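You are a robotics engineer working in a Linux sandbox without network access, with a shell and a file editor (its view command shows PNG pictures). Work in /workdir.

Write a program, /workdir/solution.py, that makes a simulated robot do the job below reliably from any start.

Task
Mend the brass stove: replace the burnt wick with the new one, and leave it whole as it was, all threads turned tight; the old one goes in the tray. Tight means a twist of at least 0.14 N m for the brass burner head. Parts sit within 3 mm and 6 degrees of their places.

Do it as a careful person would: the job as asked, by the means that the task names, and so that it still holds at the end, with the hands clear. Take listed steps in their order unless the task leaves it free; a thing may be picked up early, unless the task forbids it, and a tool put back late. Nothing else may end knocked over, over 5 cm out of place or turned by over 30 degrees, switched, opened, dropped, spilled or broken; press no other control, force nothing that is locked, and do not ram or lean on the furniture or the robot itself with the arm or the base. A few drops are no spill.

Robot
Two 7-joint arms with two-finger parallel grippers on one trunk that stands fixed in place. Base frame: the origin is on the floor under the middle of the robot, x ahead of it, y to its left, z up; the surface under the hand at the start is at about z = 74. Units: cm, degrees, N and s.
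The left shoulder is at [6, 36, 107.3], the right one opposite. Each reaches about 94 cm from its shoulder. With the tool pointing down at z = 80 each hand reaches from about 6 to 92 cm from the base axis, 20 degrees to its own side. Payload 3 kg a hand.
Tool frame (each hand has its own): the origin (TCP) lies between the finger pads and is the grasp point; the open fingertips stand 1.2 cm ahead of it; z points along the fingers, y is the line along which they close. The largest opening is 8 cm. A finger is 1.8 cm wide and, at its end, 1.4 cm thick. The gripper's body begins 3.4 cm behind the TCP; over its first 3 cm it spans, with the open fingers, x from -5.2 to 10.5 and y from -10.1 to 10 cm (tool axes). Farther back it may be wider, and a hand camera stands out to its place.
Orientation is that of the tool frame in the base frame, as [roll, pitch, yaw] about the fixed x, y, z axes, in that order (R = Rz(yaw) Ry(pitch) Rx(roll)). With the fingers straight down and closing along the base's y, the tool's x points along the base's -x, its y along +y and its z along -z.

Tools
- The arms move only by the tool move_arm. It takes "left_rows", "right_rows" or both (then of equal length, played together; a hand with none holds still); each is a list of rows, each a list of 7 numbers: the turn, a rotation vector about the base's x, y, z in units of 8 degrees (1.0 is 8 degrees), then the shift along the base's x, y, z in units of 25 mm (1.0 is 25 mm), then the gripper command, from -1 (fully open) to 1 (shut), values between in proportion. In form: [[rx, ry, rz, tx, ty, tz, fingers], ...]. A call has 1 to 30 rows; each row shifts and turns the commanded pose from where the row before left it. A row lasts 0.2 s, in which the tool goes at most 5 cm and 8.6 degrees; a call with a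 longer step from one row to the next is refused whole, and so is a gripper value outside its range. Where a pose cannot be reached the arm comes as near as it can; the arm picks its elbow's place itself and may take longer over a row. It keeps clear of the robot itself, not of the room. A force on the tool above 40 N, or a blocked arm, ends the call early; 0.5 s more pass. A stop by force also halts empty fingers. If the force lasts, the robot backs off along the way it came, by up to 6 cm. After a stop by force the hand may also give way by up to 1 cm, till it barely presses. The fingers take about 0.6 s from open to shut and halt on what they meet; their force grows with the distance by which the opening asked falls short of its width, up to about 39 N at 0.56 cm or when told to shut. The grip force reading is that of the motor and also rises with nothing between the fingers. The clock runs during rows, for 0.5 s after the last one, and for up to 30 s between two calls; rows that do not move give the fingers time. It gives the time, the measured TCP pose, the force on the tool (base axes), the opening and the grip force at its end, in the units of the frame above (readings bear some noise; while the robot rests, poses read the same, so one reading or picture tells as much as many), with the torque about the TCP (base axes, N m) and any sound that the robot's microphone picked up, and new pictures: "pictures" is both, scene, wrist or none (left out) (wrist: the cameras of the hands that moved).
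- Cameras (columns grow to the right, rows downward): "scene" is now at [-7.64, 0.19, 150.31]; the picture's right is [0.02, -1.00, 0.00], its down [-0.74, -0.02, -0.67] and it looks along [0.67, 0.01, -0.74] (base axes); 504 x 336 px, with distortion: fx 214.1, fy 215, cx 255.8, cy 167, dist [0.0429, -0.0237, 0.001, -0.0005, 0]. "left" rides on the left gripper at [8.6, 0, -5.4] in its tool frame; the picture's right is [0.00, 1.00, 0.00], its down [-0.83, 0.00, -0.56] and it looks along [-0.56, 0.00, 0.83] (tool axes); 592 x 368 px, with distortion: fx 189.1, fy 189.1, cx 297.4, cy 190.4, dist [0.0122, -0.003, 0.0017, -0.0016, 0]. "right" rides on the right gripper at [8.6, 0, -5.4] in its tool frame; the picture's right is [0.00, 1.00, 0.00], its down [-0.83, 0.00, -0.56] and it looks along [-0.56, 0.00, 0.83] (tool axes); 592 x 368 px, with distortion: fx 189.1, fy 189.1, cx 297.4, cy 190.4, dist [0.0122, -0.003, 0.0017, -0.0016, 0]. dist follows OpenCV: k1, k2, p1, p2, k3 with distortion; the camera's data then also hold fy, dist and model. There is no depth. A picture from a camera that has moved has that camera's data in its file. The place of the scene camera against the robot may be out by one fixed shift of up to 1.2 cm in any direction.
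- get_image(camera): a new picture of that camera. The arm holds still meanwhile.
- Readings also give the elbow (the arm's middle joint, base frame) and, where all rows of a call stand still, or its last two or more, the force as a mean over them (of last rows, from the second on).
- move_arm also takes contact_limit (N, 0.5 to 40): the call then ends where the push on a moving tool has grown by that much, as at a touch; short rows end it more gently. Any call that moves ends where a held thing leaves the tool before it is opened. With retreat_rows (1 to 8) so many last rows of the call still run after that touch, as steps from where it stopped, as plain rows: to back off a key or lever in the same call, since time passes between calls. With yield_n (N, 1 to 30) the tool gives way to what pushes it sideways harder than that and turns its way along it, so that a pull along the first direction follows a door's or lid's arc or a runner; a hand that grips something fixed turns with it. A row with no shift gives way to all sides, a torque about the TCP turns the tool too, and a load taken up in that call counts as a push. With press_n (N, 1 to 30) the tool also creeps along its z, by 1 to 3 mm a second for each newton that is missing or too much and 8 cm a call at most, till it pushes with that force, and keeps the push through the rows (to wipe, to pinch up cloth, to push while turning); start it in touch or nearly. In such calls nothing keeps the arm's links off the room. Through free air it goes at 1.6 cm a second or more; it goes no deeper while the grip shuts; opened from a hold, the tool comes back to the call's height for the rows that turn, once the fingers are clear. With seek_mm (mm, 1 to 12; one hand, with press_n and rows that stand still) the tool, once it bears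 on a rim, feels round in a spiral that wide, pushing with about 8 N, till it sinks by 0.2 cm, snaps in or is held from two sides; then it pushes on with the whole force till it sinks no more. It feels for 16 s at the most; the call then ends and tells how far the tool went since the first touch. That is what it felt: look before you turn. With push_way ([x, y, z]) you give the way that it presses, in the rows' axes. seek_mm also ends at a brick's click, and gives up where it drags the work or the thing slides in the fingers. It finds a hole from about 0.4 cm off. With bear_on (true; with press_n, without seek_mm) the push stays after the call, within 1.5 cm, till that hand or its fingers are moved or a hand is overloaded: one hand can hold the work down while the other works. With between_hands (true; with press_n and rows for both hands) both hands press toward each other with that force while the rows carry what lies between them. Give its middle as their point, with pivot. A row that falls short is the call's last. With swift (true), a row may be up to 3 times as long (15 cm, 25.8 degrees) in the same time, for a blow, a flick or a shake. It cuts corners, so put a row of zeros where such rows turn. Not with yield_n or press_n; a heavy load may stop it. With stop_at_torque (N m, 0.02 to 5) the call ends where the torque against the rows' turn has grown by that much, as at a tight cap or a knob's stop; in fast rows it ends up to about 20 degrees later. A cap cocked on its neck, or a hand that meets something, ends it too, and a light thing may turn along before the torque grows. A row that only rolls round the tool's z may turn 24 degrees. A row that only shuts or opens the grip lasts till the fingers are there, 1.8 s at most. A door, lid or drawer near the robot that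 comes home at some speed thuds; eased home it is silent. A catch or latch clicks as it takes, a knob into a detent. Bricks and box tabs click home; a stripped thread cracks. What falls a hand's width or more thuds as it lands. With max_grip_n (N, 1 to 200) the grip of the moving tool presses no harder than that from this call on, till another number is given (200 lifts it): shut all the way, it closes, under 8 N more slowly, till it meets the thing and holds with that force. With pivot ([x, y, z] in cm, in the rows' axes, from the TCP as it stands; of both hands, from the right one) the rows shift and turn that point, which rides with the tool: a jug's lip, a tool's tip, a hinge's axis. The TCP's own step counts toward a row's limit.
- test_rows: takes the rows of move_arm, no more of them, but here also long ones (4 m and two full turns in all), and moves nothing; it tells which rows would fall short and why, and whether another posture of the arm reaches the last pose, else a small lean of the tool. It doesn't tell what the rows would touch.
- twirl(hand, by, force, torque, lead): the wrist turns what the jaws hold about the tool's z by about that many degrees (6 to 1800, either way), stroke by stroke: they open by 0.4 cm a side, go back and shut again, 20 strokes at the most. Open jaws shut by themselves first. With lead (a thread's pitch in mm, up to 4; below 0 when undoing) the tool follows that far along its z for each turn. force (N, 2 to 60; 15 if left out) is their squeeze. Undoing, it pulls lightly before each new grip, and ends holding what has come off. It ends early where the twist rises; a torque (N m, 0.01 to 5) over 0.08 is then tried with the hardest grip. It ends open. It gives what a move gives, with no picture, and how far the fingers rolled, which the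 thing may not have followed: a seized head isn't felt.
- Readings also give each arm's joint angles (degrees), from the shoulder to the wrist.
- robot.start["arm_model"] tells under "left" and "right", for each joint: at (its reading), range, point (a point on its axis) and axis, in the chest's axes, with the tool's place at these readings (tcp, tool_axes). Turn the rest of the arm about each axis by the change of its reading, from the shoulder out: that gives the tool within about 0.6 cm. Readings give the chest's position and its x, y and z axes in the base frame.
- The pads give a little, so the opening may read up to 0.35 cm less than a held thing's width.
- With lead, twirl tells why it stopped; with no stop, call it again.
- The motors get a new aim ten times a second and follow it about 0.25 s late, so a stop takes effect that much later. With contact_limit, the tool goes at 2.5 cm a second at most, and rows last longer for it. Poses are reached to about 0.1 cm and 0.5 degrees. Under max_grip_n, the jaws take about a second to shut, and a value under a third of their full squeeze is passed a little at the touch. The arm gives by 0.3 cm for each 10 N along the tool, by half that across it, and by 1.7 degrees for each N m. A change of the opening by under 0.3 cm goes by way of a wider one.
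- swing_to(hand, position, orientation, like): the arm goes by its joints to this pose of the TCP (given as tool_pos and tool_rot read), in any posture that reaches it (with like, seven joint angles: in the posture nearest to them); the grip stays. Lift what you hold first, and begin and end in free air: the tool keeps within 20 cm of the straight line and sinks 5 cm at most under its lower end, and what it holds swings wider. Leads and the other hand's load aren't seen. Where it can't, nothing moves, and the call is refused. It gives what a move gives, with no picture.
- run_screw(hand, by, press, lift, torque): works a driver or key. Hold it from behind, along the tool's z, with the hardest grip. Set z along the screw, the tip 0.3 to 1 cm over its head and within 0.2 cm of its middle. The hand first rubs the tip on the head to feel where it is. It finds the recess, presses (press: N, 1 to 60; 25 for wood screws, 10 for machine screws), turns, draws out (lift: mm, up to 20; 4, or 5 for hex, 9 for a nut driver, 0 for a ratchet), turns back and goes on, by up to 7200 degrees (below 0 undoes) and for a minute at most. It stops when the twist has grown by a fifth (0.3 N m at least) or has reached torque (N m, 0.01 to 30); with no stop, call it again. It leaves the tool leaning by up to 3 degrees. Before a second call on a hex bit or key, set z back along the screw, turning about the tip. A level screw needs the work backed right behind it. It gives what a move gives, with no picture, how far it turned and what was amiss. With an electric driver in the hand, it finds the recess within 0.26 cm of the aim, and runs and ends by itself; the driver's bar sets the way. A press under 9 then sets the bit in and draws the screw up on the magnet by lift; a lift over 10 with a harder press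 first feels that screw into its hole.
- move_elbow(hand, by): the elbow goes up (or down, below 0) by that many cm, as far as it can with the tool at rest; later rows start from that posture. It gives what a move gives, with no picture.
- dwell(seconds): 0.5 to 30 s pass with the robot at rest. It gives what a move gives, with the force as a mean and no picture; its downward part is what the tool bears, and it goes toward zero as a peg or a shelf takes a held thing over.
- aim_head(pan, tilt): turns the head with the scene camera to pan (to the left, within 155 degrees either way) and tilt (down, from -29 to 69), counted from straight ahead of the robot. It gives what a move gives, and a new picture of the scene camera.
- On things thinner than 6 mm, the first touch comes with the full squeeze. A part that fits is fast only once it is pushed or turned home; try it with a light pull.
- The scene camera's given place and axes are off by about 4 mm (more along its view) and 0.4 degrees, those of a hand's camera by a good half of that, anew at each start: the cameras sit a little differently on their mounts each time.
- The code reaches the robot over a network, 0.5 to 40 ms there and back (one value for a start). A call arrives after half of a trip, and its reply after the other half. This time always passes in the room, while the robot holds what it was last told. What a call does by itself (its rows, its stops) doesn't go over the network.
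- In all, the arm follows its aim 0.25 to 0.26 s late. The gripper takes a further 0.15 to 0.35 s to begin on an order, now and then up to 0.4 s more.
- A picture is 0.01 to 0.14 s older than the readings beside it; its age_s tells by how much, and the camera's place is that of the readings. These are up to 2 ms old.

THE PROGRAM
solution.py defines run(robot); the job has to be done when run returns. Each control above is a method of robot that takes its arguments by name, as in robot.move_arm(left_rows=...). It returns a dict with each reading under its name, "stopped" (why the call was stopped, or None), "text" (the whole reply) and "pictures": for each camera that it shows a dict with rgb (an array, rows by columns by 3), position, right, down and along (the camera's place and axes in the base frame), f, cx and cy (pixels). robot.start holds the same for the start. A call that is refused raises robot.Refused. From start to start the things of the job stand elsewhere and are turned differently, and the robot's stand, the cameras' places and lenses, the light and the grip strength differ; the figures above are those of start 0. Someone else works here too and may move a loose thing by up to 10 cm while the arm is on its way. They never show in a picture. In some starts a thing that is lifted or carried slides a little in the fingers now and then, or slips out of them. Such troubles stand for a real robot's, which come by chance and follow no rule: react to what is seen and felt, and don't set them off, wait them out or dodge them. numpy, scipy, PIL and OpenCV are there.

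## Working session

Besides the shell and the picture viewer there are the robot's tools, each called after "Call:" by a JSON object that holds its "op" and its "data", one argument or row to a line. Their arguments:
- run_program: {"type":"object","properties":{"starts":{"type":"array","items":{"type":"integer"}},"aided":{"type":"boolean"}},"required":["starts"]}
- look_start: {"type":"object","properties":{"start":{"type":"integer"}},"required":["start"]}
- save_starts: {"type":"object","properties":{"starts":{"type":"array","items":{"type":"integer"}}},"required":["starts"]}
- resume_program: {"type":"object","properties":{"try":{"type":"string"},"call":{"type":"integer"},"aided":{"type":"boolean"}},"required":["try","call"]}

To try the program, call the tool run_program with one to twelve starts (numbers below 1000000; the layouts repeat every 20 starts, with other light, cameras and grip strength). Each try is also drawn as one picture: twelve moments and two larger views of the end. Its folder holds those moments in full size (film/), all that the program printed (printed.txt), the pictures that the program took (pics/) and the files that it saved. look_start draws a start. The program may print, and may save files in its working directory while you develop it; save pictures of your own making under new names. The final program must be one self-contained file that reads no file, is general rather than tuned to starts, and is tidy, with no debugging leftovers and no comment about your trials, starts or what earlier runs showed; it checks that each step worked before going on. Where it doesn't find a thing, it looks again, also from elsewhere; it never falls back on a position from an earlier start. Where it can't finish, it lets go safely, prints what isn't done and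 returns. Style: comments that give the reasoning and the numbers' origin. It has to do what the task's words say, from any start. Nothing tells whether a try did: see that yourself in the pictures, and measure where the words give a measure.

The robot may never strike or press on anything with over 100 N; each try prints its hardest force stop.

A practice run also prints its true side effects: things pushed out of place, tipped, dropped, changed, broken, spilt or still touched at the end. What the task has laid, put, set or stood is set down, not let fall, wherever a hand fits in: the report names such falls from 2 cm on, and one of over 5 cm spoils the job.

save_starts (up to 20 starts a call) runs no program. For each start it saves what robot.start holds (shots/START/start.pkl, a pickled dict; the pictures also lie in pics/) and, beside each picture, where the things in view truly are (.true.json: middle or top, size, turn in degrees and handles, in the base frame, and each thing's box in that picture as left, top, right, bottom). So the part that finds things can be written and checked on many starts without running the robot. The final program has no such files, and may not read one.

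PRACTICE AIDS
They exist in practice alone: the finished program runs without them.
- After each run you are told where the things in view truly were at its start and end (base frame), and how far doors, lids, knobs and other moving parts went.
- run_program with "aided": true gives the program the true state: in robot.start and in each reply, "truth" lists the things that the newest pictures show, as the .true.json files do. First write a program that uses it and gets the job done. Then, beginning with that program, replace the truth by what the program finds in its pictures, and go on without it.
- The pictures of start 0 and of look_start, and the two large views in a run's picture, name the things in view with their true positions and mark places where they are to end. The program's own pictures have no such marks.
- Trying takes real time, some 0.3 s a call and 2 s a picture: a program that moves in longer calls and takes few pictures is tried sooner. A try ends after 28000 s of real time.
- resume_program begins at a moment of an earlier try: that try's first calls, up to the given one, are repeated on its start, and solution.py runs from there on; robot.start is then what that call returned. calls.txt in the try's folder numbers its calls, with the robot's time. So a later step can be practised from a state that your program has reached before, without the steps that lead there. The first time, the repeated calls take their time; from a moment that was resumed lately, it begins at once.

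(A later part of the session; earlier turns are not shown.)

```bash
cd /workdir && cat src/c_vision.py src/d_hand.py
```

```text
# ---------------------------------------------------------------- pictures

# A hand camera in its tool frame, as the robot's description gives it, and how far off that may be.
CAMERA = frame((8.6, 0, -5.4), (0, -34.19, 0)) @ frame(turn=(0, 0, 90))
MOUNT_PLAY = [0.3, 0.3, 0.3, 0.4, 0.4, 0.4]


def sample(image, pixels):
    """The image's values at any array of pixels."""
    flat = np.float32(pixels).reshape(-1, 2)
    padded = np.resize(flat, (len(flat) // 1000 + 1, 1000, 2)) if len(flat) else np.zeros((1, 1, 2), "f")
    values = cv2.remap(image, padded, None, cv2.INTER_LINEAR).reshape(-1, *image.shape[2:])
    return values[:len(flat)].reshape(pixels.shape[:-1] + image.shape[2:])


class View:
    """One picture of a hand's camera. Its place comes from the tool's, which is read more exactly."""

    def __init__(self, picture, hand):
        self.hand, self.tool = hand, hand.pose
        self.fingers = Body(gripper(round(hand.opening, 1), False), self.tool)
        self.focal = np.array([picture["f"], picture["fy"]])
        self.centre = np.array([picture["cx"], picture["cy"]])
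        self.lens = np.array(picture["dist"], float)
        self.rgb = cv2.GaussianBlur(np.float32(picture["rgb"]), (0, 0), 0.6)
        self.size = np.array(self.rgb.shape[1::-1])
        self.edge_maps = {}

    def tint(self):
        red, green, blue = np.log(self.rgb + 4).transpose(2, 0, 1)
        return np.dstack([red - green, green - blue, green])

    @property
    def pose(self):
        return self.tool @ CAMERA @ self.hand.mount

    @property
    def eye(self):
        return self.pose[:3, 3]

    def project(self, points):
        local = carry(inverse(self.pose), points)
        depth = np.maximum(local[..., 2], 1e-3)
        x, y = np.clip(local[..., 0] / depth, -2.5, 2.5), np.clip(local[..., 1] / depth, -2.5, 2.5)
        k1, k2, p1, p2, k3 = self.lens
        r = x * x + y * y
        gain = 1 + r * (k1 + r * (k2 + r * k3))
        bent = np.stack([x * gain + 2 * p1 * x * y + p2 * (r + 2 * x * x),
                         y * gain + 2 * p2 * x * y + p1 * (r + 2 * y * y)], -1)
        return np.where((r < 4)[..., None], bent * self.focal + self.centre, -999.0)

    def hidden(self, points, bodies):
        """Marches from each point to the camera, by steps as long as the clear distance."""
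        way = self.eye - points
        length = np.linalg.norm(way, axis=1)
        way /= length[:, None]
        hit = np.zeros(len(points), bool)
        for body in bodies:
            gone = np.full(len(points), 0.05)
            for _ in range(40):
                live = np.flatnonzero(~hit & (gone < length))
                if not len(live):
                    break
                clear = body.distance(points[live] + way[live] * gone[live, None])
                hit[live] = clear < 0.01 * gone[live]
                gone[live] += np.maximum(clear, 0.04 + 0.025 * gone[live])
        return hit

    def coloured(self, colours):
        bounds = np.array([COLOURS[colour] for colour in colours]) + self.hand.mat_tint[:, None]
        return np.float32(np.any([cv2.inRange(self.tint, *bound.T) for bound in bounds], 0))

    def edges(self, colours, blur):
        """Per pixel: the direction of any edge, and the way out of the given colours at their border.

        The first is a doubled angle, so that contrast of either sign counts. It saturates at a
        step of about a twentieth of the brightness, well above the grain.
        """
        def slopes(image):
            return [cv2.Sobel(image, -1, *order, scale=1 / 8) for order in ((1, 0), (0, 1))]

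        if (colours, blur) not in self.edge_maps:
            gx, gy = slopes(self.rgb)
            xx, yy, xy = (gx * gx).sum(2), (gy * gy).sum(2), (gx * gy).sum(2)
            total = xx + yy + 3 * (1.5 + 0.02 * self.rgb.mean(2)) ** 2
            outside = -2 * self.coloured(colours) if colours else 0 * total
            maps = np.dstack([(xx - yy) / total, 2 * xy / total, *slopes(outside)])
            self.edge_maps[colours, blur] = cv2.GaussianBlur(maps, (0, 0), blur)
        return self.edge_maps[colours, blur]

    def covered(self, bodies):
        """The pixels that these bodies fill, each solid taken as convex, and two more all round."""
        mask = np.zeros(self.size[::-1], np.float32)
        for body in bodies:
            for solid in body.shape.solids:
                pixels = self.project(carry(body.pose, solid.edges[:, 0]))
                pixels = pixels[pixels[:, 0] > -999]
                if len(pixels):
                    cv2.fillConvexPoly(mask, cv2.convexHull(np.int32(np.round(pixels))), 1)
        return cv2.dilate(mask, np.ones((5, 5)))

    def open(self):
        """The pixels clear of the picture's border and of the gripper, whose palm fills the lowest tenth."""
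        mask = np.zeros(self.size[::-1], np.float32)
        mask[4:int(0.9 * self.size[1]), 4:-4] = 1
        return mask * (1 - self.covered([self.fingers]))


def votes(views, points, colours, known=(), blur=0.0):
    """For each point: in how many views it has one of the colours, and how many show it at all.

    `blur` (cm) takes the share of the colour round the point instead.
    """
    hits, seen = np.zeros((2, len(points)))
    for view in views:
        free = view.open * (1 - view.covered(known))
        both = np.dstack([free * view.coloured(colours), free])
        if blur:
            spread = blur * view.focal[0] / np.linalg.norm(points.mean(0) - view.eye)
            both = cv2.GaussianBlur(both, (0, 0), spread)
        values = sample(both, view.project(points))
        hits += values[:, 0]
        seen += values[:, 1]
    return hits, seen


def blobs(views, points, part, known=()):
    """The share of the part's colour round each point, less that in a wider ring.

    So a patch of the part's size scores 0.2 to 0.6, and the edge of a large area of that colour little.
    """
    shares = []
    for reach in (1, 2.7):
        hits, seen = votes(views, points, part.colours, known, reach * min(1.5, 0.55 * part.shape.radius))
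        shares.append(hits / (seen + 0.5))
    return shares[0] - 1.2 * shares[1]


def best_ring(views, place, radius, colours):
    """The pose of the ring with a hub that stands out best, within 21 cm of the place and 11 up or down."""
    cells = grid(0.7, 21, 21, 11.2) + place
    # The roots favour what all views agree on; the wide blur takes out large areas of the colour.
    share = np.float32(sum(sign * np.sqrt(votes([view], cells, colours, blur=blur)[0])
                           for view in views for sign, blur in ((1, 0.5), (-1, 3)))).reshape(61, 61, 33)
    marks = [radius * level(angle) for angle in range(0, 360, 15)] + [(0, 0, 0)] * 3
    found = []
    for turn in tilted(range(0, 91, 10), 10):
        scores = sum(np.roll(share, -step, (0, 1, 2)) for step in np.int32(np.round(carry(turn, marks) / 0.7)))
        found.append((scores.max(), frame(cells[scores.argmax()]) @ turn))
    return max(found, key=lambda ring: ring[0])[1]


def peaks(points, scores, least, count, spacing):
    """The best-scoring points, no two nearer than `spacing`."""
    scores, found = scores.copy(), []
    while len(found) < count and scores.max() > least:
        found.append(points[scores.argmax()])
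        scores[apart(points, found[-1]) < spacing] = 0
    return found


# ---------------------------------------------------------------- fitting shapes to pictures

class Outline:
    """The contours and sharp edges of a body that one view can see."""

    def __init__(self, view, body, others=()):
        self.view = view
        edges = body.shape.edges
        sight = carry(inverse(body.pose), view.eye) - edges[:, 0]
        a, b = (np.sum(edges[:, face] * sight, 1) > 0 for face in (2, 3))
        index = np.flatnonzero(((a != b) | (a & body.shape.sharp)) & body.shape.exposed)
        index = index[sample(view.open, view.project(carry(body.pose, edges[index, 0]))) > 0.9]
        lifted = carry(body.pose, edges[index, 0] + 0.04 * unit(edges[index, 2] + edges[index, 3]))
        index = index[~view.hidden(lifted, [body, *others])]
        self.points, self.tangents, self.contour = edges[index, 0], edges[index, 1], (a != b)[index]
        # Tangents run so that the picture's normals point away from the body.
        outward = np.sum(np.cross(sight[index], self.tangents) * (edges[index, 2] + edges[index, 3]), 1)
        self.tangents = self.tangents * np.where(outward > 0, 1, -1)[:, None]

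    def pixels(self, pose):
        return self.view.project(carry(pose, self.points))

    def normals(self, pose):
        along = self.view.project(carry(pose, self.points + 0.01 * self.tangents)) - self.pixels(pose)
        return unit(along[:, ::-1] * [1, -1])

    def agreement(self, pose, shifts, colours, blur):
        """For each shift of the body, the summed match between its edges and the picture's."""
        nx, ny = self.normals(pose).T
        wanted = np.c_[nx * nx - ny * ny, 2 * nx * ny, nx * self.contour, ny * self.contour]
        pixels = self.view.project(carry(pose, self.points) + shifts[:, None])
        return np.sum(sample(self.view.edges(colours, blur), pixels) * wanted, (1, 2))

    def measure(self, pose, spread):
        """Finds the likeliest picture edge across each point: (place, normal, weight)."""
        pixels, normals = self.pixels(pose), self.normals(pose)
        across = np.arange(-2.5 * spread - 1.5, 2.5 * spread + 1.6, 0.5)
        lines = pixels[:, None] + across[:, None] * normals[:, None]
        sideways = (normals[:, ::-1] * [1, -1])[:, None]
        colours = sum(sample(self.view.rgb, lines + k * sideways) for k in (-1, 0, 1)) / 3
        slope = np.linalg.norm(colours[:, 2:] - colours[:, :-2], axis=2)
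        left, peak, right = slope[:, :-2], slope[:, 1:-1], slope[:, 2:]
        offset = across[2:-2] + 0.25 * (right - left) / np.maximum(2 * peak - left - right, 1e-6)
        strength = peak ** 2 / (peak ** 2 + (4 + 0.08 * colours[:, 2:-2].mean(2)) ** 2)
        weight = np.where((peak >= left) & (peak > right), strength * np.exp(-0.5 * (offset / spread) ** 2), 0)
        best = np.arange(len(pixels)), weight.argmax(1)
        found = pixels + normals * np.where(weight[best] > 0, offset[best], 0)[:, None]
        return found, normals, weight[best] * np.where(self.contour, 1, 0.4)


def solve(misses, priors, values):
    """One Gauss-Newton step on weighted misses (pixels), each value tied loosely to zero."""
    now = misses(values)
    slopes = np.stack([(misses(values + 0.01 * step) - now) / 0.01 for step in np.eye(len(values))], 1)
    tie = 1 / np.square(priors)
    return values - np.linalg.solve(slopes.T @ slopes + np.diag(tie), slopes.T @ now + tie * values)


def fit(body, views, freedom, others=(), axes=np.eye(4), with_mount=False):
    """Moves the body until its outline lies on the pictures' edges; returns the share that does.

    `freedom` tells how far it may shift (cm) and turn (degrees) along the given axes.
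    `with_mount` also fits how the camera sits on the hand.
    """
    freedom = np.r_[freedom, MOUNT_PLAY if with_mount else np.zeros(6)]
    free = np.flatnonzero(freedom)
    pivot = axes.copy()
    pivot[:3, 3] = body.middle
    hand = views[0].hand
    start, mount = inverse(pivot) @ body.pose, hand.mount

    def apply(values):
        change = np.zeros(12)
        change[free] = values
        body.pose = pivot @ frame(change[:3], change[3:6]) @ start
        hand.mount = mount @ frame(change[6:9], change[9:])

    def misses(values):
        apply(values)
        return np.concatenate([np.sqrt(weight) * np.sum((outline.pixels(body.pose) - found) * normals, 1)
                               for outline, (found, normals, weight) in zip(outlines, measured)])

    values = np.zeros(len(free))
    for round_, spread in enumerate((3, 3, 2, 2, 1.4, 1, 1, 0.8)):  # pixels searched, coarse to fine
        if round_ in (0, 5):
            outlines = [o for o in (Outline(view, body, others) for view in views) if len(o.points)]
        if not outlines:
            return 0.0
        measured = [outline.measure(body.pose, spread) for outline in outlines]
        values = solve(misses, freedom[free], values)
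        apply(values)
    weights = np.concatenate([weight[o.contour] for o, (_, _, weight) in zip(outlines, measured)])
    return weights.sum() / max(len(weights), 20)


def sweep(body, views, shifts=np.zeros((1, 3)), others=(), blur=1.0):
    """Moves the body by the shift that matches the pictures best; returns the mean match there."""
    outlines = [Outline(view, body, others) for view in views]
    match = sum(outline.agreement(body.pose, shifts, body.colours, blur) for outline in outlines)
    body.pose = frame(shifts[match.argmax()]) @ body.pose
    return match.max() / max(20, sum(len(outline.points) for outline in outlines))


def best_fit(body, poses, views, shifts, freedom, others=(), blur=1.0, axes=np.eye(4)):
    """Sweeps the body from each pose, fits the four most promising and keeps the best.

    Returns its match plus the share of its outline on edges: about 1 or more for the real thing.
    """
    trials = [Body(body.shape, pose, body.colours) for pose in poses]
    matches = [sweep(trial, views, shifts, others, blur) for trial in trials]
    trials = [trials[index] for index in np.argsort(matches)[::-1][:4]]
    scores = [fit(trial, views, freedom, others, axes) + sweep(trial, views, others=others) for trial in trials]
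    body.pose = trials[np.argmax(scores)].pose
    return max(scores)


# ---------------------------------------------------------------- the hands

class Mishap(Exception):
    """A step went wrong in a way that looking again and retrying may mend."""


class OutOfReach(Mishap):
    """The arm fell short on its way."""


class Stuck(Exception):
    """The job cannot go on."""


DOWN = frame(turn=(0, 180, 0))
LEANS = (-48, 26)  # past these the housing would meet the table before the fingertips do
# From the arm's model: the wrist lies 20.7 behind the TCP and 8.8 off the tool's axis, and at
# most 71.9 from the shoulder; one centimetre is kept in hand.
RIGHT_SHOULDER, WRIST_BACK, WRIST_ASIDE, ARM = np.array([6, -36, 107.3]), 20.7, 8.8, 71


def stance(at, yaw=0.0, lean=0.0):
    """A tool pose as six numbers: place, yaw, and the tilt from straight down about the yawed x, y.

    At yaw 0 the camera is on the robot's side; a positive lean lowers that side.
    """
    return np.array([*at, wrap(yaw - 50) + 50, 0, -lean], float)


def pose_of(stance_):
    return frame(stance_[:3], stance_[3] * Z) @ frame(turn=(*stance_[4:], 0)) @ DOWN


def stance_of(pose):
    _, _, z, w = Rotation.from_matrix((pose @ DOWN)[:3, :3]).as_quat()
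    result = stance(pose[:3, 3], np.degrees(2 * np.arctan2(z, w)))
    result[4:] = turn_of(frame(turn=-result[3] * Z) @ pose @ DOWN)[:2]
    return result


def above(stance_, height):
    return stance_ + [0, 0, height, 0, 0, 0]


def behind(stance_, distance):
    """The stance drawn back along the fingers."""
    return stance_ - [*distance * pose_of(stance_)[:3, 2], 0, 0, 0]


class Hand:
    def __init__(self, robot, side):
        self.robot, self.side, self.reply = robot, side, robot.start
        self.mirror = 1 if side == "right" else -1  # the left arm is the right one's mirror image
        self.shoulder = RIGHT_SHOULDER * [1, self.mirror, 1]
        self.home = stance((42, -46 * self.mirror, 112))
        self.first_joints = self.reading("joint angles")
        self.aim, self.gap = stance_of(self.pose), 8.0
        self.mount, self.mat_tint, self.calibrated = np.eye(4), None, False
        self.load = self.grasp = self.width = None  # the part held, its pose in the tool frame, the opening on it
        self.lifted_along = Z  # the way down in the tool frame when it was picked up

    def reading(self, name):
        return np.array(self.reply[f"{self.side}_{name}"], float)

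    @property
    def pose(self):
        pose = frame(self.reading("tool_pos"))
        pose[:3, :3] = Rotation.from_euler("xyz", self.reading("tool_rot"), degrees=True).as_matrix()
        return pose

    @property
    def opening(self):
        return float(self.reading("opening"))

    def sync(self):
        """Counts the next move from where the tool is, so that it makes up for what the last one missed."""
        self.aim = stance_of(self.pose)

    def trim(self):
        """Makes up for half of the miss only: the joints move in jumps of 1 mm, and the rest is chance."""
        self.aim[:3] += 0.5 * (self.pose[:3, 3] - self.aim[:3])

    def bringing(self, pose):
        """The stance that puts the held part in that pose."""
        return stance_of(pose @ inverse(self.grasp))

    def rows(self, path, pace, spin):
        stances = [self.aim]
        for goal in path:
            change = goal - stances[-1]
            count = int(max(np.linalg.norm(change[:3]) / pace, np.abs(change[3:]).sum() / spin) - 1e-6) + 1
            stances += list(np.linspace(stances[-1], goal, count + 1)[1:])
        return [[*map(float, np.r_[turn_of(pose_of(b) @ inverse(pose_of(a))) / 8, (b - a)[:3] / 2.5]),
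                 float(np.clip(1 - self.gap / 4, -1, 1))] for a, b in zip(stances, stances[1:])]

    def yaws(self, place):
        """The yaws that the last joint's range (-209 to 119) gives there, with 9 degrees to spare."""
        ends = heading(place[:3] - self.shoulder) + self.mirror * np.array([-110, 200])
        return np.clip(sorted(ends), -120, 200)  # well clear of where `stance` wraps round

    def overstretch(self, stance_):
        tool = pose_of(stance_)
        x, y, z = carry(inverse(tool), self.shoulder)
        return np.hypot(np.hypot(x, y) - WRIST_ASIDE, z + WRIST_BACK) - ARM

    def drawn_in(self, stance_):
        """The stance, moved towards the shoulder as far as the arm's length demands."""
        return stance_ + [*1.1 * max(0, self.overstretch(stance_)) * level(heading(self.shoulder - stance_[:3])), 0, 0, 0]

    def may_reach(self, goal):
        low, high = self.yaws(goal)
        return low <= goal[3] <= high and self.overstretch(goal) < 0.2

    def reaches(self, goal):
        if not self.may_reach(goal):
            return False
        path = [*map(self.drawn_in, np.linspace(self.aim, goal, 8)[1:-1]), goal]
        return "every row is in reach" in self.robot.test_rows(**{f"{self.side}_rows": self.rows(path, 30, 45)})["text"]

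    def swing_home(self):
        """From home, brings the joints back to the posture nearest to their first one."""
        self.reply = self.robot.swing_to(hand=self.side, position=self.home[:3].tolist(), orientation=[180, 0, 180],
                                         like=self.first_joints.tolist())
        self.sync()

    def move(self, path=(), gap=None, pace=3.0, spin=8.0, look=False, **limits):
        """Runs through the stances, `pace` cm and `spin` degrees a row; False if a limit ended it."""
        self.gap = self.gap if gap is None else gap
        path = list(path) or [self.aim]
        rows = self.rows(path + path[-1:] * look, pace, spin)  # a still row lets the picture settle
        while rows:
            part, rows = rows[:30], rows[30:]
            self.reply = self.robot.move_arm(**{f"{self.side}_rows": part}, **limits,
                                             pictures="wrist" if look and not rows else "none")
            stop = self.reply["stopped"] or ("out of reach" if "out of reach" in self.reply["text"] else "")
            if stop:
                break
        self.aim = stance_of(self.pose) if stop else path[-1].copy()
        if self.load:
            self.load.pose = self.pose @ self.grasp
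            if "left the tool" in stop or self.opening < 0.6 * self.width:
                self.load.lose()
                self.load = None
                raise Mishap("it slipped out of the fingers")
        if stop and "asked" not in stop and not ("force" in stop and "contact_limit" in limits):
            raise (OutOfReach if "reach" in stop else Mishap)(stop)
        return not stop

    def view(self):
        """The picture that came with the last move."""
        view = View(self.reply["pictures"][self.side], self)
        if self.mat_tint is None:
            # The first picture is taken from high up, and the mat is the greenest large area in it.
            pixels = view.project(grid(1, 18, 45) + [64, -8, TABLE])
            tints = sample(view.tint, pixels[sample(view.open, pixels) > 0.9])
            mat = tints[:, 0] <= np.percentile(tints[:, 0], 30)
            for _ in range(4):
                self.mat_tint = np.median(tints[mat], 0)
                mat = np.abs(tints - self.mat_tint)[:, :2].max(1) < COLOURS["mat"][0][1]
        return view

    def look(self):
        self.move(look=True)
        return self.view()

    def close_on(self, part, width):
        """Shuts the fingers and works out how the part now lies between them."""
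        self.move(gap=0, max_grip_n=part.squeeze)
        self.move()
        if abs(self.opening - width) > min(0.45, 0.6 * width):
            opening = self.opening
            self.move(gap=min(8, max(width, opening) + 1.7))
            raise Mishap(f"the fingers closed to {opening:.1f} cm where {width:.1f} was expected")
        self.load, self.width, self.grasp = part, self.opening, squared(part, self.pose)
        self.lifted_along = -self.pose[2, :3]

    def let_go(self):
        self.load = None
        self.move(gap=min(8, self.opening + 1.7))
        self.sync()


def squared(part, tool):
    """The part's pose in the tool frame once the pads have centred it and turned it square to them.

    Its spin is counted so that its y lies along the tool's: all parts but the pot rest are round,
    and that is held by the spoke or leg along its x, one way round or the other.
    """
    local = inverse(tool) @ part.pose
    axis = local[:3, 2]
    if abs(axis[1]) > 0.7:  # held by its ends
        turn, centre = frame(turn=(-90 * np.sign(axis[1]), 0, 0)), part.shape.middle
    else:
        turn, centre = frame(turn=(0, np.degrees(np.arctan2(axis[0], axis[2])), 0)), part.waist
    if part.shape is REST and abs(wrap(heading((inverse(turn) @ local)[:3, 0]), 120)) > 30:
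        turn = turn @ frame(turn=180 * Z)
    return frame(carry(local, centre) * [1, 0, 1]) @ turn @ frame(-centre)
```

```bash
cd /workdir && cat src/e_bench.py src/f_watch.py
```

```text
# ---------------------------------------------------------------- the bench

MARGIN = 2.0  # kept all round on the way; covers the arm's rounding of corners and a part's sliding
HOVER = 4.5  # behind a grip: the fingertips are clear, and the part is in the middle of the picture
CELL = 0.5  # of the table's map


def disc(diameter):
    return cv2.getStructuringElement(cv2.MORPH_ELLIPSE, (round(diameter / CELL) | 1,) * 2)


def landing(part, grasp):
    """The lean that sets a part so held down as near to upright as it will lie: (cost, lean).

    A part let go within 20 degrees of a tilt that it rests at rocks over to that tilt.
    """
    leans = np.arange(-72, 73) if part.shape is REST else np.arange(LEANS[0], LEANS[1] + 1)  # that is held high up
    x, _, z = grasp[:3, 2]
    tilts = np.degrees(np.arccos(np.clip(-x * np.sin(np.radians(leans)) - z * np.cos(np.radians(leans)), -1, 1)))
    off = np.abs(tilts[:, None] - part.rests)
    costs = (np.where(off < 20, part.rests, 200) + off).min(1) + 0.01 * np.abs(leans)
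    return costs.min(), leans[costs.argmin()]


def round_grips(part, by_ends):
    """Grips on a round part, with the fingers closing level: the plain one first, then at its waist."""
    axis, tilt = part.pose[:3, 2], tilt_of(part.pose)
    for yaw in heading(axis) + np.array([0, 180]) if 12 < tilt < 168 else range(0, 360, 15):
        square = np.degrees(np.arctan2(-axis @ level(yaw), axis[2]))  # the lean along the part's axis
        if LEANS[0] <= square <= LEANS[1]:
            yield 0, stance(carry(part.pose, part.hold), yaw, square), part.width
        for lean, up in itertools.product((0, 13, LEANS[1], -15, -30, LEANS[0]), (0, 0.25, 0.5, 0.75, 1)):
            cost = 3 * up + 0.05 * abs(lean)
            yield 15 + cost, stance(carry(part.pose, part.waist) + up * Z, yaw, lean), part.width
            if by_ends and abs(tilt - 90) < 12 and up < 0.6:  # to get it out of a corner
                yield 40 + cost, stance(part.middle + up * Z, yaw + 90, lean), np.ptp(part.shape.cloud[:, 2])


def rest_grips(rest):
    holds = [(rest.hold, 0, rest.width, 0)] + [(*hold, flip) for hold in FALLEN_REST_HOLDS for flip in (0, 180)]
    for third, (place, angle, width, flip) in itertools.product(THIRDS, holds):
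        goal = stance_of(rest.pose @ third @ frame(place, angle * Y) @ frame(turn=flip * Z) @ DOWN)
        if np.hypot(*goal[4:]) < 50:
            yield 15 * (angle > 0) + 0.1 * angle, goal, width


class Bench:
    """What is known of the table and its things, and the planning of moves among them."""

    def __init__(self):
        self.mat = TABLE
        self.parts = make_parts()
        self.rest, self.outer, self.inner, self.head, self.burnt, self.fresh = self.parts
        self.fresh.lose()
        self.tight = True
        self.tank = Body(TANK, None, ("brass", "rust"))
        self.board = Body(BOARD, None, ("wood",))
        self.tray = Body(TRAY, None, ("red",))
        self.cells = self.bare = self.room = self.table = None
        self.clutter = np.zeros((0, 3))
        self.snags = np.zeros((0, 3))  # where something unseen was felt

    @property
    def axis(self):
        return self.tank.pose[:3, 3]

    def put_stove(self, pose):
        for body in (self.tank, *[part for part in self.parts if part.seated]):
            body.pose, body.lost = pose, False

    def bodies(self, *but):
        return [body for body in (self.tank, self.tray, *self.parts) if body.pose is not None and body not in but]

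    def around(self, place, *but):
        """The bodies near enough to hide something at that place."""
        return [body for body in self.bodies(*but) if apart(body.middle, place) < body.shape.radius + 12]

    def lookalikes(self, part):
        return [body for body in self.bodies(part) if set(body.colours) & set(part.colours)]

    def ground(self, points):
        """The height of the table, the board or the tray's floor under these points."""
        heights = np.full(len(points), self.mat)
        for body, top in ((self.board, BOARD_HEIGHT), (self.tray, TRAY_FLOOR)):
            heights[body.distance(points * [1, 1, 0] + (self.mat + top / 2) * Z) < 0] = self.mat + top
        return heights

    def settled(self, part, pose):
        """That pose of the part, tipped to the nearest tilt it rests at, with its foot on the surface."""
        middle, tilt = carry(pose, part.shape.middle), tilt_of(pose)
        tip = min(np.subtract(part.rests, tilt), key=abs)
        body = Body(part.shape, about(middle, tip * level(heading(pose[:3, 2]) + 90)) @ pose)
        return frame((self.ground(middle[None])[0] - body.foot) * Z) @ body.pose

    def in_tray(self, part):
        return abs(self.ground(part.middle[None])[0] - self.mat - TRAY_FLOOR) < 0.01

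    def off_stove(self, part):
        return apart(part.middle, self.axis) > 7.5 and not part.seated

    def in_the_way(self, part):
        """The pot rest is tall enough to meet the gripper's housing (14.6 round the TCP) at the burner."""
        return not self.off_stove(part) or part is self.rest and apart(part.middle, self.axis) < 25

    def in_place(self, part):
        """Whether it sits where it belongs, with a margin on the task's 3 mm and 6 degrees."""
        miss = part.middle - carry(self.tank.pose, part.shape.middle)
        if part is self.head and not self.tight:
            miss[2] -= np.clip(miss[2], 0, THREAD)
        return np.linalg.norm(miss) < 0.25 and tilt_of(part.pose) < 5

    # ------------------------------------------------------------ the map

    def chart(self, views):
        """Lays a map round the stove and finds the board, the tray and the bare mat on it."""
        self.cells = (grid(CELL, 40, 70) + [self.axis[0] + 10, self.axis[1] - 10, self.mat]).reshape(161, 281, 3)
        self.bare = np.zeros(self.cells.shape[:2], np.uint8)
        self.find_box(self.board, views, self.mat + BOARD_HEIGHT, self.mat + BOARD_HEIGHT)
        self.note_mat(views)
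        self.find_tray(views)

    def note_mat(self, views):
        """Where any one view sees the mat, nothing unknown stands on it."""
        self.bare |= votes(views, self.cells.reshape(-1, 3), ("mat",))[0].reshape(self.bare.shape) > 0.5
        bare = cv2.morphologyEx(cv2.morphologyEx(self.bare, cv2.MORPH_CLOSE, disc(1)), cv2.MORPH_OPEN, disc(2))
        self.room = CELL * cv2.distanceTransform(np.pad(bare, 1), cv2.DIST_L2, 5)[1:-1, 1:-1]
        # Anything broad behind the board, or not seen, is taken to be as tall as the leaflet there.
        beyond = self.cells[..., 0] > self.board.cloud[:, 0].max() + 1
        clutter = cv2.morphologyEx((1 - bare) * beyond, cv2.MORPH_OPEN, disc(5))
        rim = self.cells[clutter > cv2.erode(clutter, disc(1))][::2]
        self.clutter = (rim[:, None] + np.arange(1, 28, 2)[:, None] * Z).reshape(-1, 3)
        table = cv2.fillConvexPoly(0 * bare, cv2.convexHull(cv2.findNonZero(bare)), 1)
        self.table = cv2.erode(table * (1 - clutter), disc(2)) > 0

    def find_tray(self, views):
        self.find_box(self.tray, views, self.mat + 2.2, self.mat)

    def find_box(self, body, views, rim, height):
        """Places the board or the tray on the largest patch of its colour at its rim's height."""
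        cells = self.cells.reshape(-1, 3) + (rim - self.mat) * Z
        hits, seen = votes(views, cells, body.colours, [self.tank])
        under_stove = (apart(cells, self.axis) < 9) & (body is self.board)
        mask = np.uint8((hits > np.maximum(0.5, 0.45 * seen)) | under_stove).reshape(self.cells.shape[:2])
        count, labels, stats, _ = cv2.connectedComponentsWithStats(cv2.morphologyEx(mask, cv2.MORPH_OPEN, disc(2)))
        if count > 1:
            patch = self.cells[labels == 1 + stats[1:, cv2.CC_STAT_AREA].argmax()]
            middle, sides, angle = cv2.minAreaRect(np.float32(patch[:, :2]))
            if np.allclose(sorted(sides), np.ptp(body.shape.cloud, axis=0)[:2], rtol=0.25):
                body.pose = frame((*middle, height), wrap(angle + 90 * (sides[0] > sides[1]), 180) * Z)
                fit(body, views, [0.5, 0.5, 0, 0, 0, 3], [self.tank])
                body.lost = False
                return
        raise Mishap(f"no {body.colours[0]} thing of the right size is in view")

    def hiding_places(self):
        """Where a loose part's middle can be: just over the table, the board or the tank."""
        flat = self.cells[self.table]
        flat[:, 2] = self.ground(flat) + 1.1
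        high = grid(CELL, 7, 7, 5) + self.axis + 9.5 * Z
        gap = self.tank.distance(high)
        return np.r_[flat[self.tank.distance(flat) > 0.5], high[(gap > 0.4) & ((gap < 1.5) | (apart(high, self.axis) < 2))]]

    # ------------------------------------------------------------ keeping clear

    def obstacles(self, *but):
        return np.concatenate([self.clutter, self.snags, *[body.cloud for body in self.bodies(*but)]])

    def clearances(self, hand, stance_, opening, obstacles, loaded=True):
        """How far the gripper and its load are from the surfaces, and from the things on them."""
        tool = pose_of(stance_)
        moving = [Body(gripper(round(opening, 1), True), tool)]
        if hand.load and loaded:
            moving.append(Body(hand.load.shape, tool @ hand.grasp))
        points = np.concatenate([body.cloud for body in moving])
        surface = points[:, 2].min() - self.mat
        if self.board.pose is not None:
            surface = min(surface, self.board.distance(points).min())
        return surface, min(body.distance(obstacles).min(initial=99) for body in moving)

    def lifted(self, hand, stance_, opening, obstacles):
        """The stance raised until it is clear, also of any stray small part, and kept within reach."""
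        while stance_[2] < self.mat + 45:
            stance_ = hand.drawn_in(stance_)
            surface, things = self.clearances(hand, stance_, opening, obstacles)
            lack = MARGIN - min(surface - 2, things)
            if lack <= 0:
                break
            stance_[2] += max(lack, 0.4)
        return stance_

    def route(self, hand, goals, opening):
        """Straight up, across in plan no higher than needed (so a slip falls little), straight down."""
        line = [hand.aim]
        for goal in goals:
            count = int(max(apart(goal, line[-1]) / 2.8, np.abs(goal - line[-1])[3:].sum() / 8)) + 1
            line += list(np.linspace(line[-1], goal, count + 1)[1:])
        obstacles = self.obstacles(hand.load)
        line = np.array([self.lifted(hand, stance_, opening, obstacles) for stance_ in line])
        heights = np.max([line[:, 2], np.r_[line[1:, 2], 0], np.r_[0, line[:-1, 2]]], 0)
        line[:, 2] = np.minimum(np.maximum.accumulate(heights), np.maximum.accumulate(heights[::-1])[::-1])
        return [*line, goals[-1]]

    def can_lower(self, hand, goal, opening, obstacles, margin):
        """Whether the open gripper can come down to that stance, at last along its fingers, within reach."""
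        if not hand.may_reach(goal):
            return False
        for way in (0, 1, 2.5, HOVER, 7, 10, 14):
            stance_ = above(behind(goal, min(way, HOVER)), max(0, way - HOVER))
            surface, things = self.clearances(hand, stance_, opening, obstacles, loaded=False)
            if surface < 0.1 or things < margin:
                return False
        return hand.reaches(goal)

    def can_seat(self, hand, goal):
        """Whether the part, as it lies in the fingers, can be put on the stove with the tool there."""
        fingers = Body(gripper(round(hand.opening, 1), True), pose_of(goal))
        upright = np.abs(goal[4:]).max() < (5 if hand.load is self.head else 20)  # the head has to be turned
        return upright and fingers.distance(self.obstacles(hand.load)).min() > -0.15 and hand.reaches(goal)

    def doorway(self, stance_):
        """The pot rest need not clear the burner: along one leg's heading, the others pass beside it."""
        way = wrap(heading(self.tank.pose[:3, 0]) + 90, 120) - 90
        return stance_ + [*12 * level(way), 0, 0, 0]

    # ------------------------------------------------------------ grips and places

    def grips(self, part):
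        """Ways to take the part, as (cost, stance, width), counting how well it can then be set down.

        A lean at the grip and the opposite one at setting down turn a fallen part upright.
        """
        ways = rest_grips(part) if part is self.rest else round_grips(part, part in (self.outer, self.inner))
        return [(cost + landing(part, squared(part, pose_of(goal)))[0] + 0.02 * abs(goal[3]), goal, width)
                for cost, goal, width in ways]

    def choose_grip(self, hand, part):
        """The best grip that is clear and in reach, as (stance, width, gap); one that failed comes last."""
        ways = sorted(self.grips(part), key=lambda way: way[0] + 100 * sum(
            np.all(np.abs(way[1] - failed) < [1, 1, 1, 20, 10, 10]) for failed in part.failed_grips))
        if part.seated:  # the plain grip is made to fit there
            return next(((goal, width, part.gap) for _, goal, width in ways if hand.reaches(goal)), None)
        obstacles = self.obstacles(part)
        for margin, play in ((0.6, 1.7), (0.1, 1.0)):
            for _, goal, width in ways:
                if self.can_lower(hand, goal, width + play, obstacles, margin):
                    return goal, width, width + play
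        return None

    def resting(self, hand, spot, yaw):
        """The stance that lets the held part down on that spot."""
        goal = stance((0, 0, 0), yaw, landing(hand.load, hand.grasp)[1])
        part = Body(hand.load.shape, pose_of(goal) @ hand.grasp)
        fingers = Body(gripper(round(hand.opening, 1), True), pose_of(goal))
        goal[:3] = spot - [*part.middle[:2], min(part.foot, fingers.foot - 0.15)]
        return goal

    def choose_spot(self, hand, near):
        """A place on the bare mat for the held part, as close to `near` as leaves room to work."""
        part = hand.load
        cost = landing(part, hand.grasp)[0]
        half = np.ptp(part.shape.cloud[:, 0]) / 2
        spots = self.cells[::4, ::4][self.room[::4, ::4] > half + 2.5]
        spots = spots[np.maximum(apart(spots, hand.shoulder), apart(spots, RIGHT_SHOULDER)) < 76]
        obstacles = self.obstacles(part)
        # One that is not yet upright must be taken again with the hand leaning, which needs more room.
        room = half + (5 if cost < 20 else 12)
        for spot in spots[np.argsort(apart(spots, near))]:
            if apart(obstacles, spot).min() > room:
                for yaw in (np.clip(hand.aim[3], -45, 135), 0, 90, 45, -45, 135, 180):
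                    goal = self.resting(hand, spot, yaw)
                    if (self.can_lower(hand, goal, hand.opening + 1.7, obstacles, 1)
                            and (cost < 20 or self.can_right(hand, goal, obstacles))):
                        return spot, yaw
        raise Stuck(f"there is no room to set the {part.name} down")
< truncated lines 275-289 >
...). Circling the stove shows how the camera sits on the hand.
ORBIT = ((0, 0, 19), (80, 0, 19), (160, 0, 19), (160, -30, 24), (80, -30, 19), (0, -30, 19), (0, 25, 24))
# Views from above as (x, y from the stove, yaw): the usual round, and a wider one to look again.
ROUNDS = (((0, 14, 0), (0, -8, 90), (0, -8, 170), (5, -48, 130), (0, -36, 0)),
          ((5, -52, 40), (5, -30, 150), (8, -5, -40), (0, 28, 120), (5, 28, 0)))
LEVEL = [0.5, 0.5, 0, 0, 0, 5]  # the freedom of a thing that stands on a level surface
RISING = [0, 0, 0.3, 0, 0, 0]
FREE = [1, 1, 1, 20, 20, 20]
STILL = np.zeros((1, 3))


def attitudes(shape, middle, tilts):
    """Poses with the shape's middle at that point and its axis at these tilts."""
    return [frame(middle) @ turn @ frame(-shape.middle) for turn in tilted(tilts, 25)]


def open_end_is_down(cap_, views):
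    """A cap's outline is the same either way up, but its flat top is smoothly lit and its hollow is not.

    ln(brightness) strays from a plane by under 0.03 over closed ends and by 0.08 or more over open ones.
    """
    spots = grid(cap_.width / 24, 2, 2)
    spots = spots[apart(spots, (0, 0)) < 0.36 * cap_.width]
    plane, heights, evidence = spots + Z, cap_.shape.cloud[:, 2], 0
    for height, sign in ((heights.min(), -1), (heights.max(), 1)):
        end = carry(cap_.pose, spots + height * Z)
        for view in views:
            facing = sign * cap_.pose[:3, 2] @ unit(view.eye - end.mean(0))
            if facing > 0.3 and sample(view.open, view.project(end)).min() > 0.5:
                light = sample(view.tint, view.project(end))[:, 2]
                stray = np.std(light - plane @ np.linalg.lstsq(plane, light, rcond=None)[0])
                evidence += sign * facing * np.clip(np.log(0.05 / stray), -1, 1)
    return evidence >= 0


def turned_over(part):
    return part.pose @ about(part.shape.middle, 180 * X)


class Watch:
    """Moves the hands about the bench and keeps what is known of it up to date."""

    def __init__(self, robot):
        self.bench = Bench()
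        self.right, self.left = Hand(robot, "right"), Hand(robot, "left")
        self.hand = self.left  # the one at work; the other waits at its home
        self.first_views = []

    def travel(self, *goals, gap=None, look=False):
        """Goes round all that is known; the fingers change their opening only once they are clear."""
        hand = self.hand
        path = self.bench.route(hand, goals, max(hand.opening, hand.gap, gap or 0))
        if gap not in (None, hand.gap) and path[0][2] > hand.aim[2] + 0.5:
            hand.move([path.pop(0)])
        hand.move(path, gap, look=look)
        return hand.view() if look else None

    def use(self, hand):
        if hand is not self.hand:
            self.travel(self.hand.home)
            self.hand = hand
            if not hand.calibrated and not self.bench.tank.lost:
                self.measure_stove()

    def unwind(self):
        """An arm that has gone round at the shoulder (joints 1 and 3) soon meets a joint's end."""
        if not self.hand.load and np.abs(self.hand.reading("joint angles")[[0, 2]]).max() > 95:
            with contextlib.suppress(OutOfReach):
                self.travel(self.hand.home)
            self.hand.swing_home()

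    def view_of(self, target, yaw, lean, distance):
        """A picture with the camera aimed at the target, or from as near to there as the arm gets."""
        hand = self.hand
        goal = stance((0, 0, 0), np.clip(yaw, *hand.yaws(target) + [10, -10]), lean)
        goal[:3] = target - carry(pose_of(goal) @ CAMERA, distance * Z)
        self.unwind()
        with contextlib.suppress(OutOfReach):
            for _ in range(12):
                goal = self.bench.lifted(hand, goal, 8, self.bench.obstacles())
                if hand.reaches(goal):
                    return self.travel(goal, gap=8, look=True)
                goal[:3] += 3 * level(heading([56, -20 * hand.mirror] - goal[:2]))  # to where all is easy
        return hand.look()

    def overview(self, stations):
        self.use(self.right)
        return [self.view_of(self.bench.axis + [x, y, 0], yaw, -20, 34) for x, y, yaw in stations]

    def survey(self):
        """Maps the table. A second call adds views from elsewhere."""
        self.first_views += self.overview(ROUNDS[bool(self.first_views)])
        self.bench.chart(self.first_views)

    def find_tray(self):
        self.bench.find_tray([view for stations in ROUNDS for view in self.overview(stations)])

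    # ------------------------------------------------------------ the stove

    def core(self):
        """The tank joined with the parts that sit on it without play, and those parts."""
        bench = self.bench
        parts = [part for part in (bench.burnt, bench.fresh, *[bench.head] * bench.tight) if part.seated]
        return Body(joined(TANK, *[part.shape for part in parts]), bench.tank.pose), parts

    def find_stove(self):
        bench = self.bench
        self.use(self.right)
        shape = joined(TANK, *[part.shape for part in bench.parts if part.seated])
        foot = bench.mat + BOARD_HEIGHT
        places = grid(1, 30, 50) + [60, 0, foot + 4]
        for x, y, yaw in ((58, -8, 0), (50, -30, 0), (50, 15, 0), (55, -8, 90)):
            view = self.view_of(np.array([x, y, foot]), yaw, -10, 43)
            hits, _ = votes([view], places, ("brass",), blur=3)
            for place in peaks(places, hits, 0.25, 3, 10):
                stove = Body(shape, None)
                poses = [frame((*place[:2], foot), turn * Z) for turn in range(0, 360, 15)]
                if best_fit(stove, poses, [view], grid(0.4, 3.6, 3.6), LEVEL, blur=1.5) > 0.75:
                    bench.put_stove(stove.pose)
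                    return self.measure_stove()
        raise Stuck("the stove is nowhere to be seen")

    def orbit(self, stations):
        return [self.view_of(self.bench.axis + 12.5 * Z, yaw * self.hand.mirror, *rest) for yaw, *rest in stations]

    def measure_stove(self):
        bench, hand = self.bench, self.hand
        if hand.mat_tint is None:
            self.view_of(bench.axis, 0, -10, 43)
        bench.tank.lost = True
        views = self.orbit(ORBIT)
        if not hand.calibrated:
            self.calibrate(views)
        self.sight_stove(views, turns=(0, 120, 240))

    def calibrate(self, views):
        """Fits the camera's seat on the hand and the stove's place together."""
        bench = self.bench
        # The pot rest's thin, dark lines make the best mark while it is on.
        mark = Body(REST, bench.tank.pose) if bench.rest.seated else self.core()[0]
        first = not self.right.calibrated  # the table's height is measured once
        sweep(mark, views, grid(0.25, 1, 1, 1.5 * first), blur=1.5)
        for _ in range(2):
            quality = fit(mark, views, [1, 1, first, 0, 0, 5], with_mount=True)
        if quality < 0.4:
            raise Mishap("the stove's outline does not fit its pictures")
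        self.hand.calibrated = True
        bench.mat = mark.pose[2, 3] - BOARD_HEIGHT
        bench.put_stove(mark.pose)

    def sight_stove(self, views, turns=(0,)):
        """Measures the stove again near where it was."""
        bench = self.bench
        core, parts = self.core()
        others = bench.around(bench.axis, bench.tank, *parts)
        poses = [core.pose @ frame(turn=turn * Z) for turn in turns]
        if best_fit(core, poses, views, grid(0.15, 0.9, 0.9), LEVEL, others) < 0.6:
            bench.tank.lost = True
            raise Mishap("the stove is not where it was")
        # What matters most is the burner's axis, so its own edges have the last word.
        burner = Body(joined(BURNER, *[part.shape for part in parts]), core.pose)
        fit(burner, views, [0.05, 0.05, 0, 0, 0, 0], others)
        bench.put_stove(burner.pose)

    # ------------------------------------------------------------ loose parts

    def sight(self, part, views, freedom=LEVEL):
        """Measures a part again near where it was."""
        shifts = grid(0.15, *1.2 * np.sign(freedom[:3]))
        if best_fit(part, [part.pose], views, shifts, freedom, self.bench.around(part.middle, part)) < part.least:
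            part.lose()
            raise Mishap(f"the {part.name} is not where it was")

    def sight_load(self, view):
        """Checks how the held part lies now; between the pads it can only swing, and slide by its weight."""
        hand, part = self.hand, self.hand.load
        tool, others = hand.pose, self.bench.around(part.middle, part)
        pinched = part is self.bench.rest  # a spoke sets it less squarely than a broad side does
        kept, slid = Body(part.shape, None, part.colours), Body(part.shape, None, part.colours)
        score = best_fit(kept, [part.pose], [view], STILL,
                         [0.2, 0.03, 0.02, 1 * pinched, 0.3 + pinched, 1 * pinched], others, axes=tool)
        swings = [about(tool[:3, 3], angle * tool[:3, 1]) @ part.pose for angle in range(-36, 37, 6)]
        downs = unit(np.linspace(-Z, tool[:3, :3] @ hand.lifted_along, 7))  # the hand may have leaned over since
        slides = (np.arange(0, 2.4, 0.1)[:, None, None] * downs).reshape(-1, 3)
        slid_score = best_fit(slid, swings, [view], slides, [0.03, 0.03, 0.2, 1 * pinched, 5, 1 * pinched],
                              others, axes=tool)
        # One picture tells less than the grip did, so that stands unless it clearly fits worse.
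        swing = np.linalg.norm(turn_of(slid.pose @ inverse(part.pose)))
        if slid_score > score + 0.15 and (np.linalg.norm(slid.middle - part.middle) > 0.25 or swing > 5):
            part.pose = slid.pose
        elif pinched:
            part.pose = kept.pose
        hand.grasp = inverse(tool) @ part.pose

    def search(self, part):
        for place in self.likely_places(part):
            near_left = apart(place, self.right.shoulder) > max(80, apart(place, self.left.shoulder))
            self.use(self.left if near_left else self.right)
            views = self.views_round(part, place)
            if (self.recognise_rest if part is self.bench.rest else self.recognise)(part, views, place):
                if part is self.bench.rest:  # it may have been far out in the pictures
                    self.sight(part, views + self.views_round(part, part.middle), FREE)
                if part in (self.bench.outer, self.bench.inner):
                    self.tell_ends(part, views)
                part.lost, part.seated = False, self.bench.in_place(part)
                return
        raise Mishap(f"the {part.name} is nowhere to be seen")

    def views_round(self, part, place):
        views = [self.view_of(place, yaw * self.hand.mirror, -15, 12 + 2 * part.shape.radius) for yaw in (-30, 50, 130)]
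        self.bench.note_mat(views)
        return views

    def likely_places(self, part):
        """Where it was last, what has its colour from above and then from elsewhere, and the burner."""
        bench = self.bench
        on_burner = carry(bench.tank.pose, part.shape.middle)
        if part.pose is None:
            yield from self.coloured_places(part, self.first_views)
        elif apart(part.middle, on_burner) < 3:
            yield on_burner
        else:
            yield part.middle * [1, 1, 0] + (bench.ground(part.middle[None])[0] + 0.6 * part.shape.radius) * Z
        if part is bench.rest:  # it is recognised from afar, so a row of places along the table will do
            yield from (bench.axis + [0, y, 5] for y in (-50, -25, 25))
        else:
            for stations in ROUNDS:
                yield from self.coloured_places(part, self.overview(stations))
        yield on_burner

    def coloured_places(self, part, views):
        bench = self.bench
        places = bench.hiding_places()
        scores = blobs(views, places, part, bench.lookalikes(part))
        if part is not bench.fresh:  # what lay on the table from the beginning is something else
            scores -= blobs(self.first_views, places, part).clip(0) * (apart(places, bench.axis) > 7.5)
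        return peaks(places, scores, 0.05, 3, 3)

    def recognise(self, part, views, place):
        """Fits a small part within 3 cm of that place, however it lies; False if it is not there."""
        bench = self.bench
        others = bench.around(place, part)
        points = place + grid(0.25, 3, 3, 2)
        points = points[points[:, 2] > bench.mat + 0.4]
        scores, on_burner = blobs(views, points, part, bench.lookalikes(part)), apart(place, bench.axis) < 3
        if scores.max() < 0.05 and not on_burner:  # there the stove's own colours are in the way
            return False
        middle = points[scores.argmax()]
        free, lying = Body(part.shape, None, part.colours), Body(part.shape, None, part.colours)
        poses = attitudes(part.shape, middle, np.arange(0, 181 if part is bench.head else 91, 22.5))
        score = best_fit(free, poses + [bench.tank.pose] * int(on_burner), views,
                         grid(0.25, 1, 1, 1.25), FREE, others, blur=1.5)
        # Lying at rest on the surface is likelier than any other way, so that may fit a little worse.
        poses = [bench.settled(part, pose) for pose in (free.pose, *attitudes(part.shape, middle, part.rests))]
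        lying_score = best_fit(lying, poses, views, grid(0.2, 1.2, 1.2), LEVEL, others)
        best = lying if lying_score > score - 0.1 else free
        overlap = -min([other.distance(best.cloud).min() for other in others], default=0)
        if max(score, lying_score) < part.least or overlap > 0.6:
            return False
        part.pose = turned_over(best) if part.shape is WICK and tilt_of(best.pose) > 90 else best.pose
        return True

    def tell_ends(self, cap_, views):
        """Turns the cap's pose over if its ends have been mixed up; one that lies is looked into."""
        if 50 < tilt_of(cap_.pose) < 130:
            yaws = [stance(cap_.middle, heading(cap_.pose[:3, 2]) + turn)[3] for turn in (0, 180)]
            views = [self.view_of(cap_.middle, yaw, 10, 17) for yaw in yaws]
        if not open_end_is_down(cap_, views):
            cap_.pose = turned_over(cap_)

    def recognise_rest(self, rest, views, place):
        """Finds the pot rest's ring (radius 6.5, at a height of 15.4), then on which side its legs are."""
        bench = self.bench
        ring = best_ring(views, (*place[:2], bench.mat + 11.2), 6.5, rest.colours)
        poses = [ring @ frame(turn=flip * X) @ frame(-15.4 * Z, spin * Z) for flip in (0, 180) for spin in range(0, 120, 10)]
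        poses = [pose for pose in poses if Body(REST, pose).foot > bench.mat - 3] + [bench.tank.pose]
        trial, others = Body(REST, None, rest.colours), bench.around(ring[:3, 3], rest)
        if best_fit(trial, poses, views, grid(0.35, 0.7, 0.7, 0.7), FREE, others, blur=2) < rest.least:
            return False
        rest.pose = trial.pose
        return True
```

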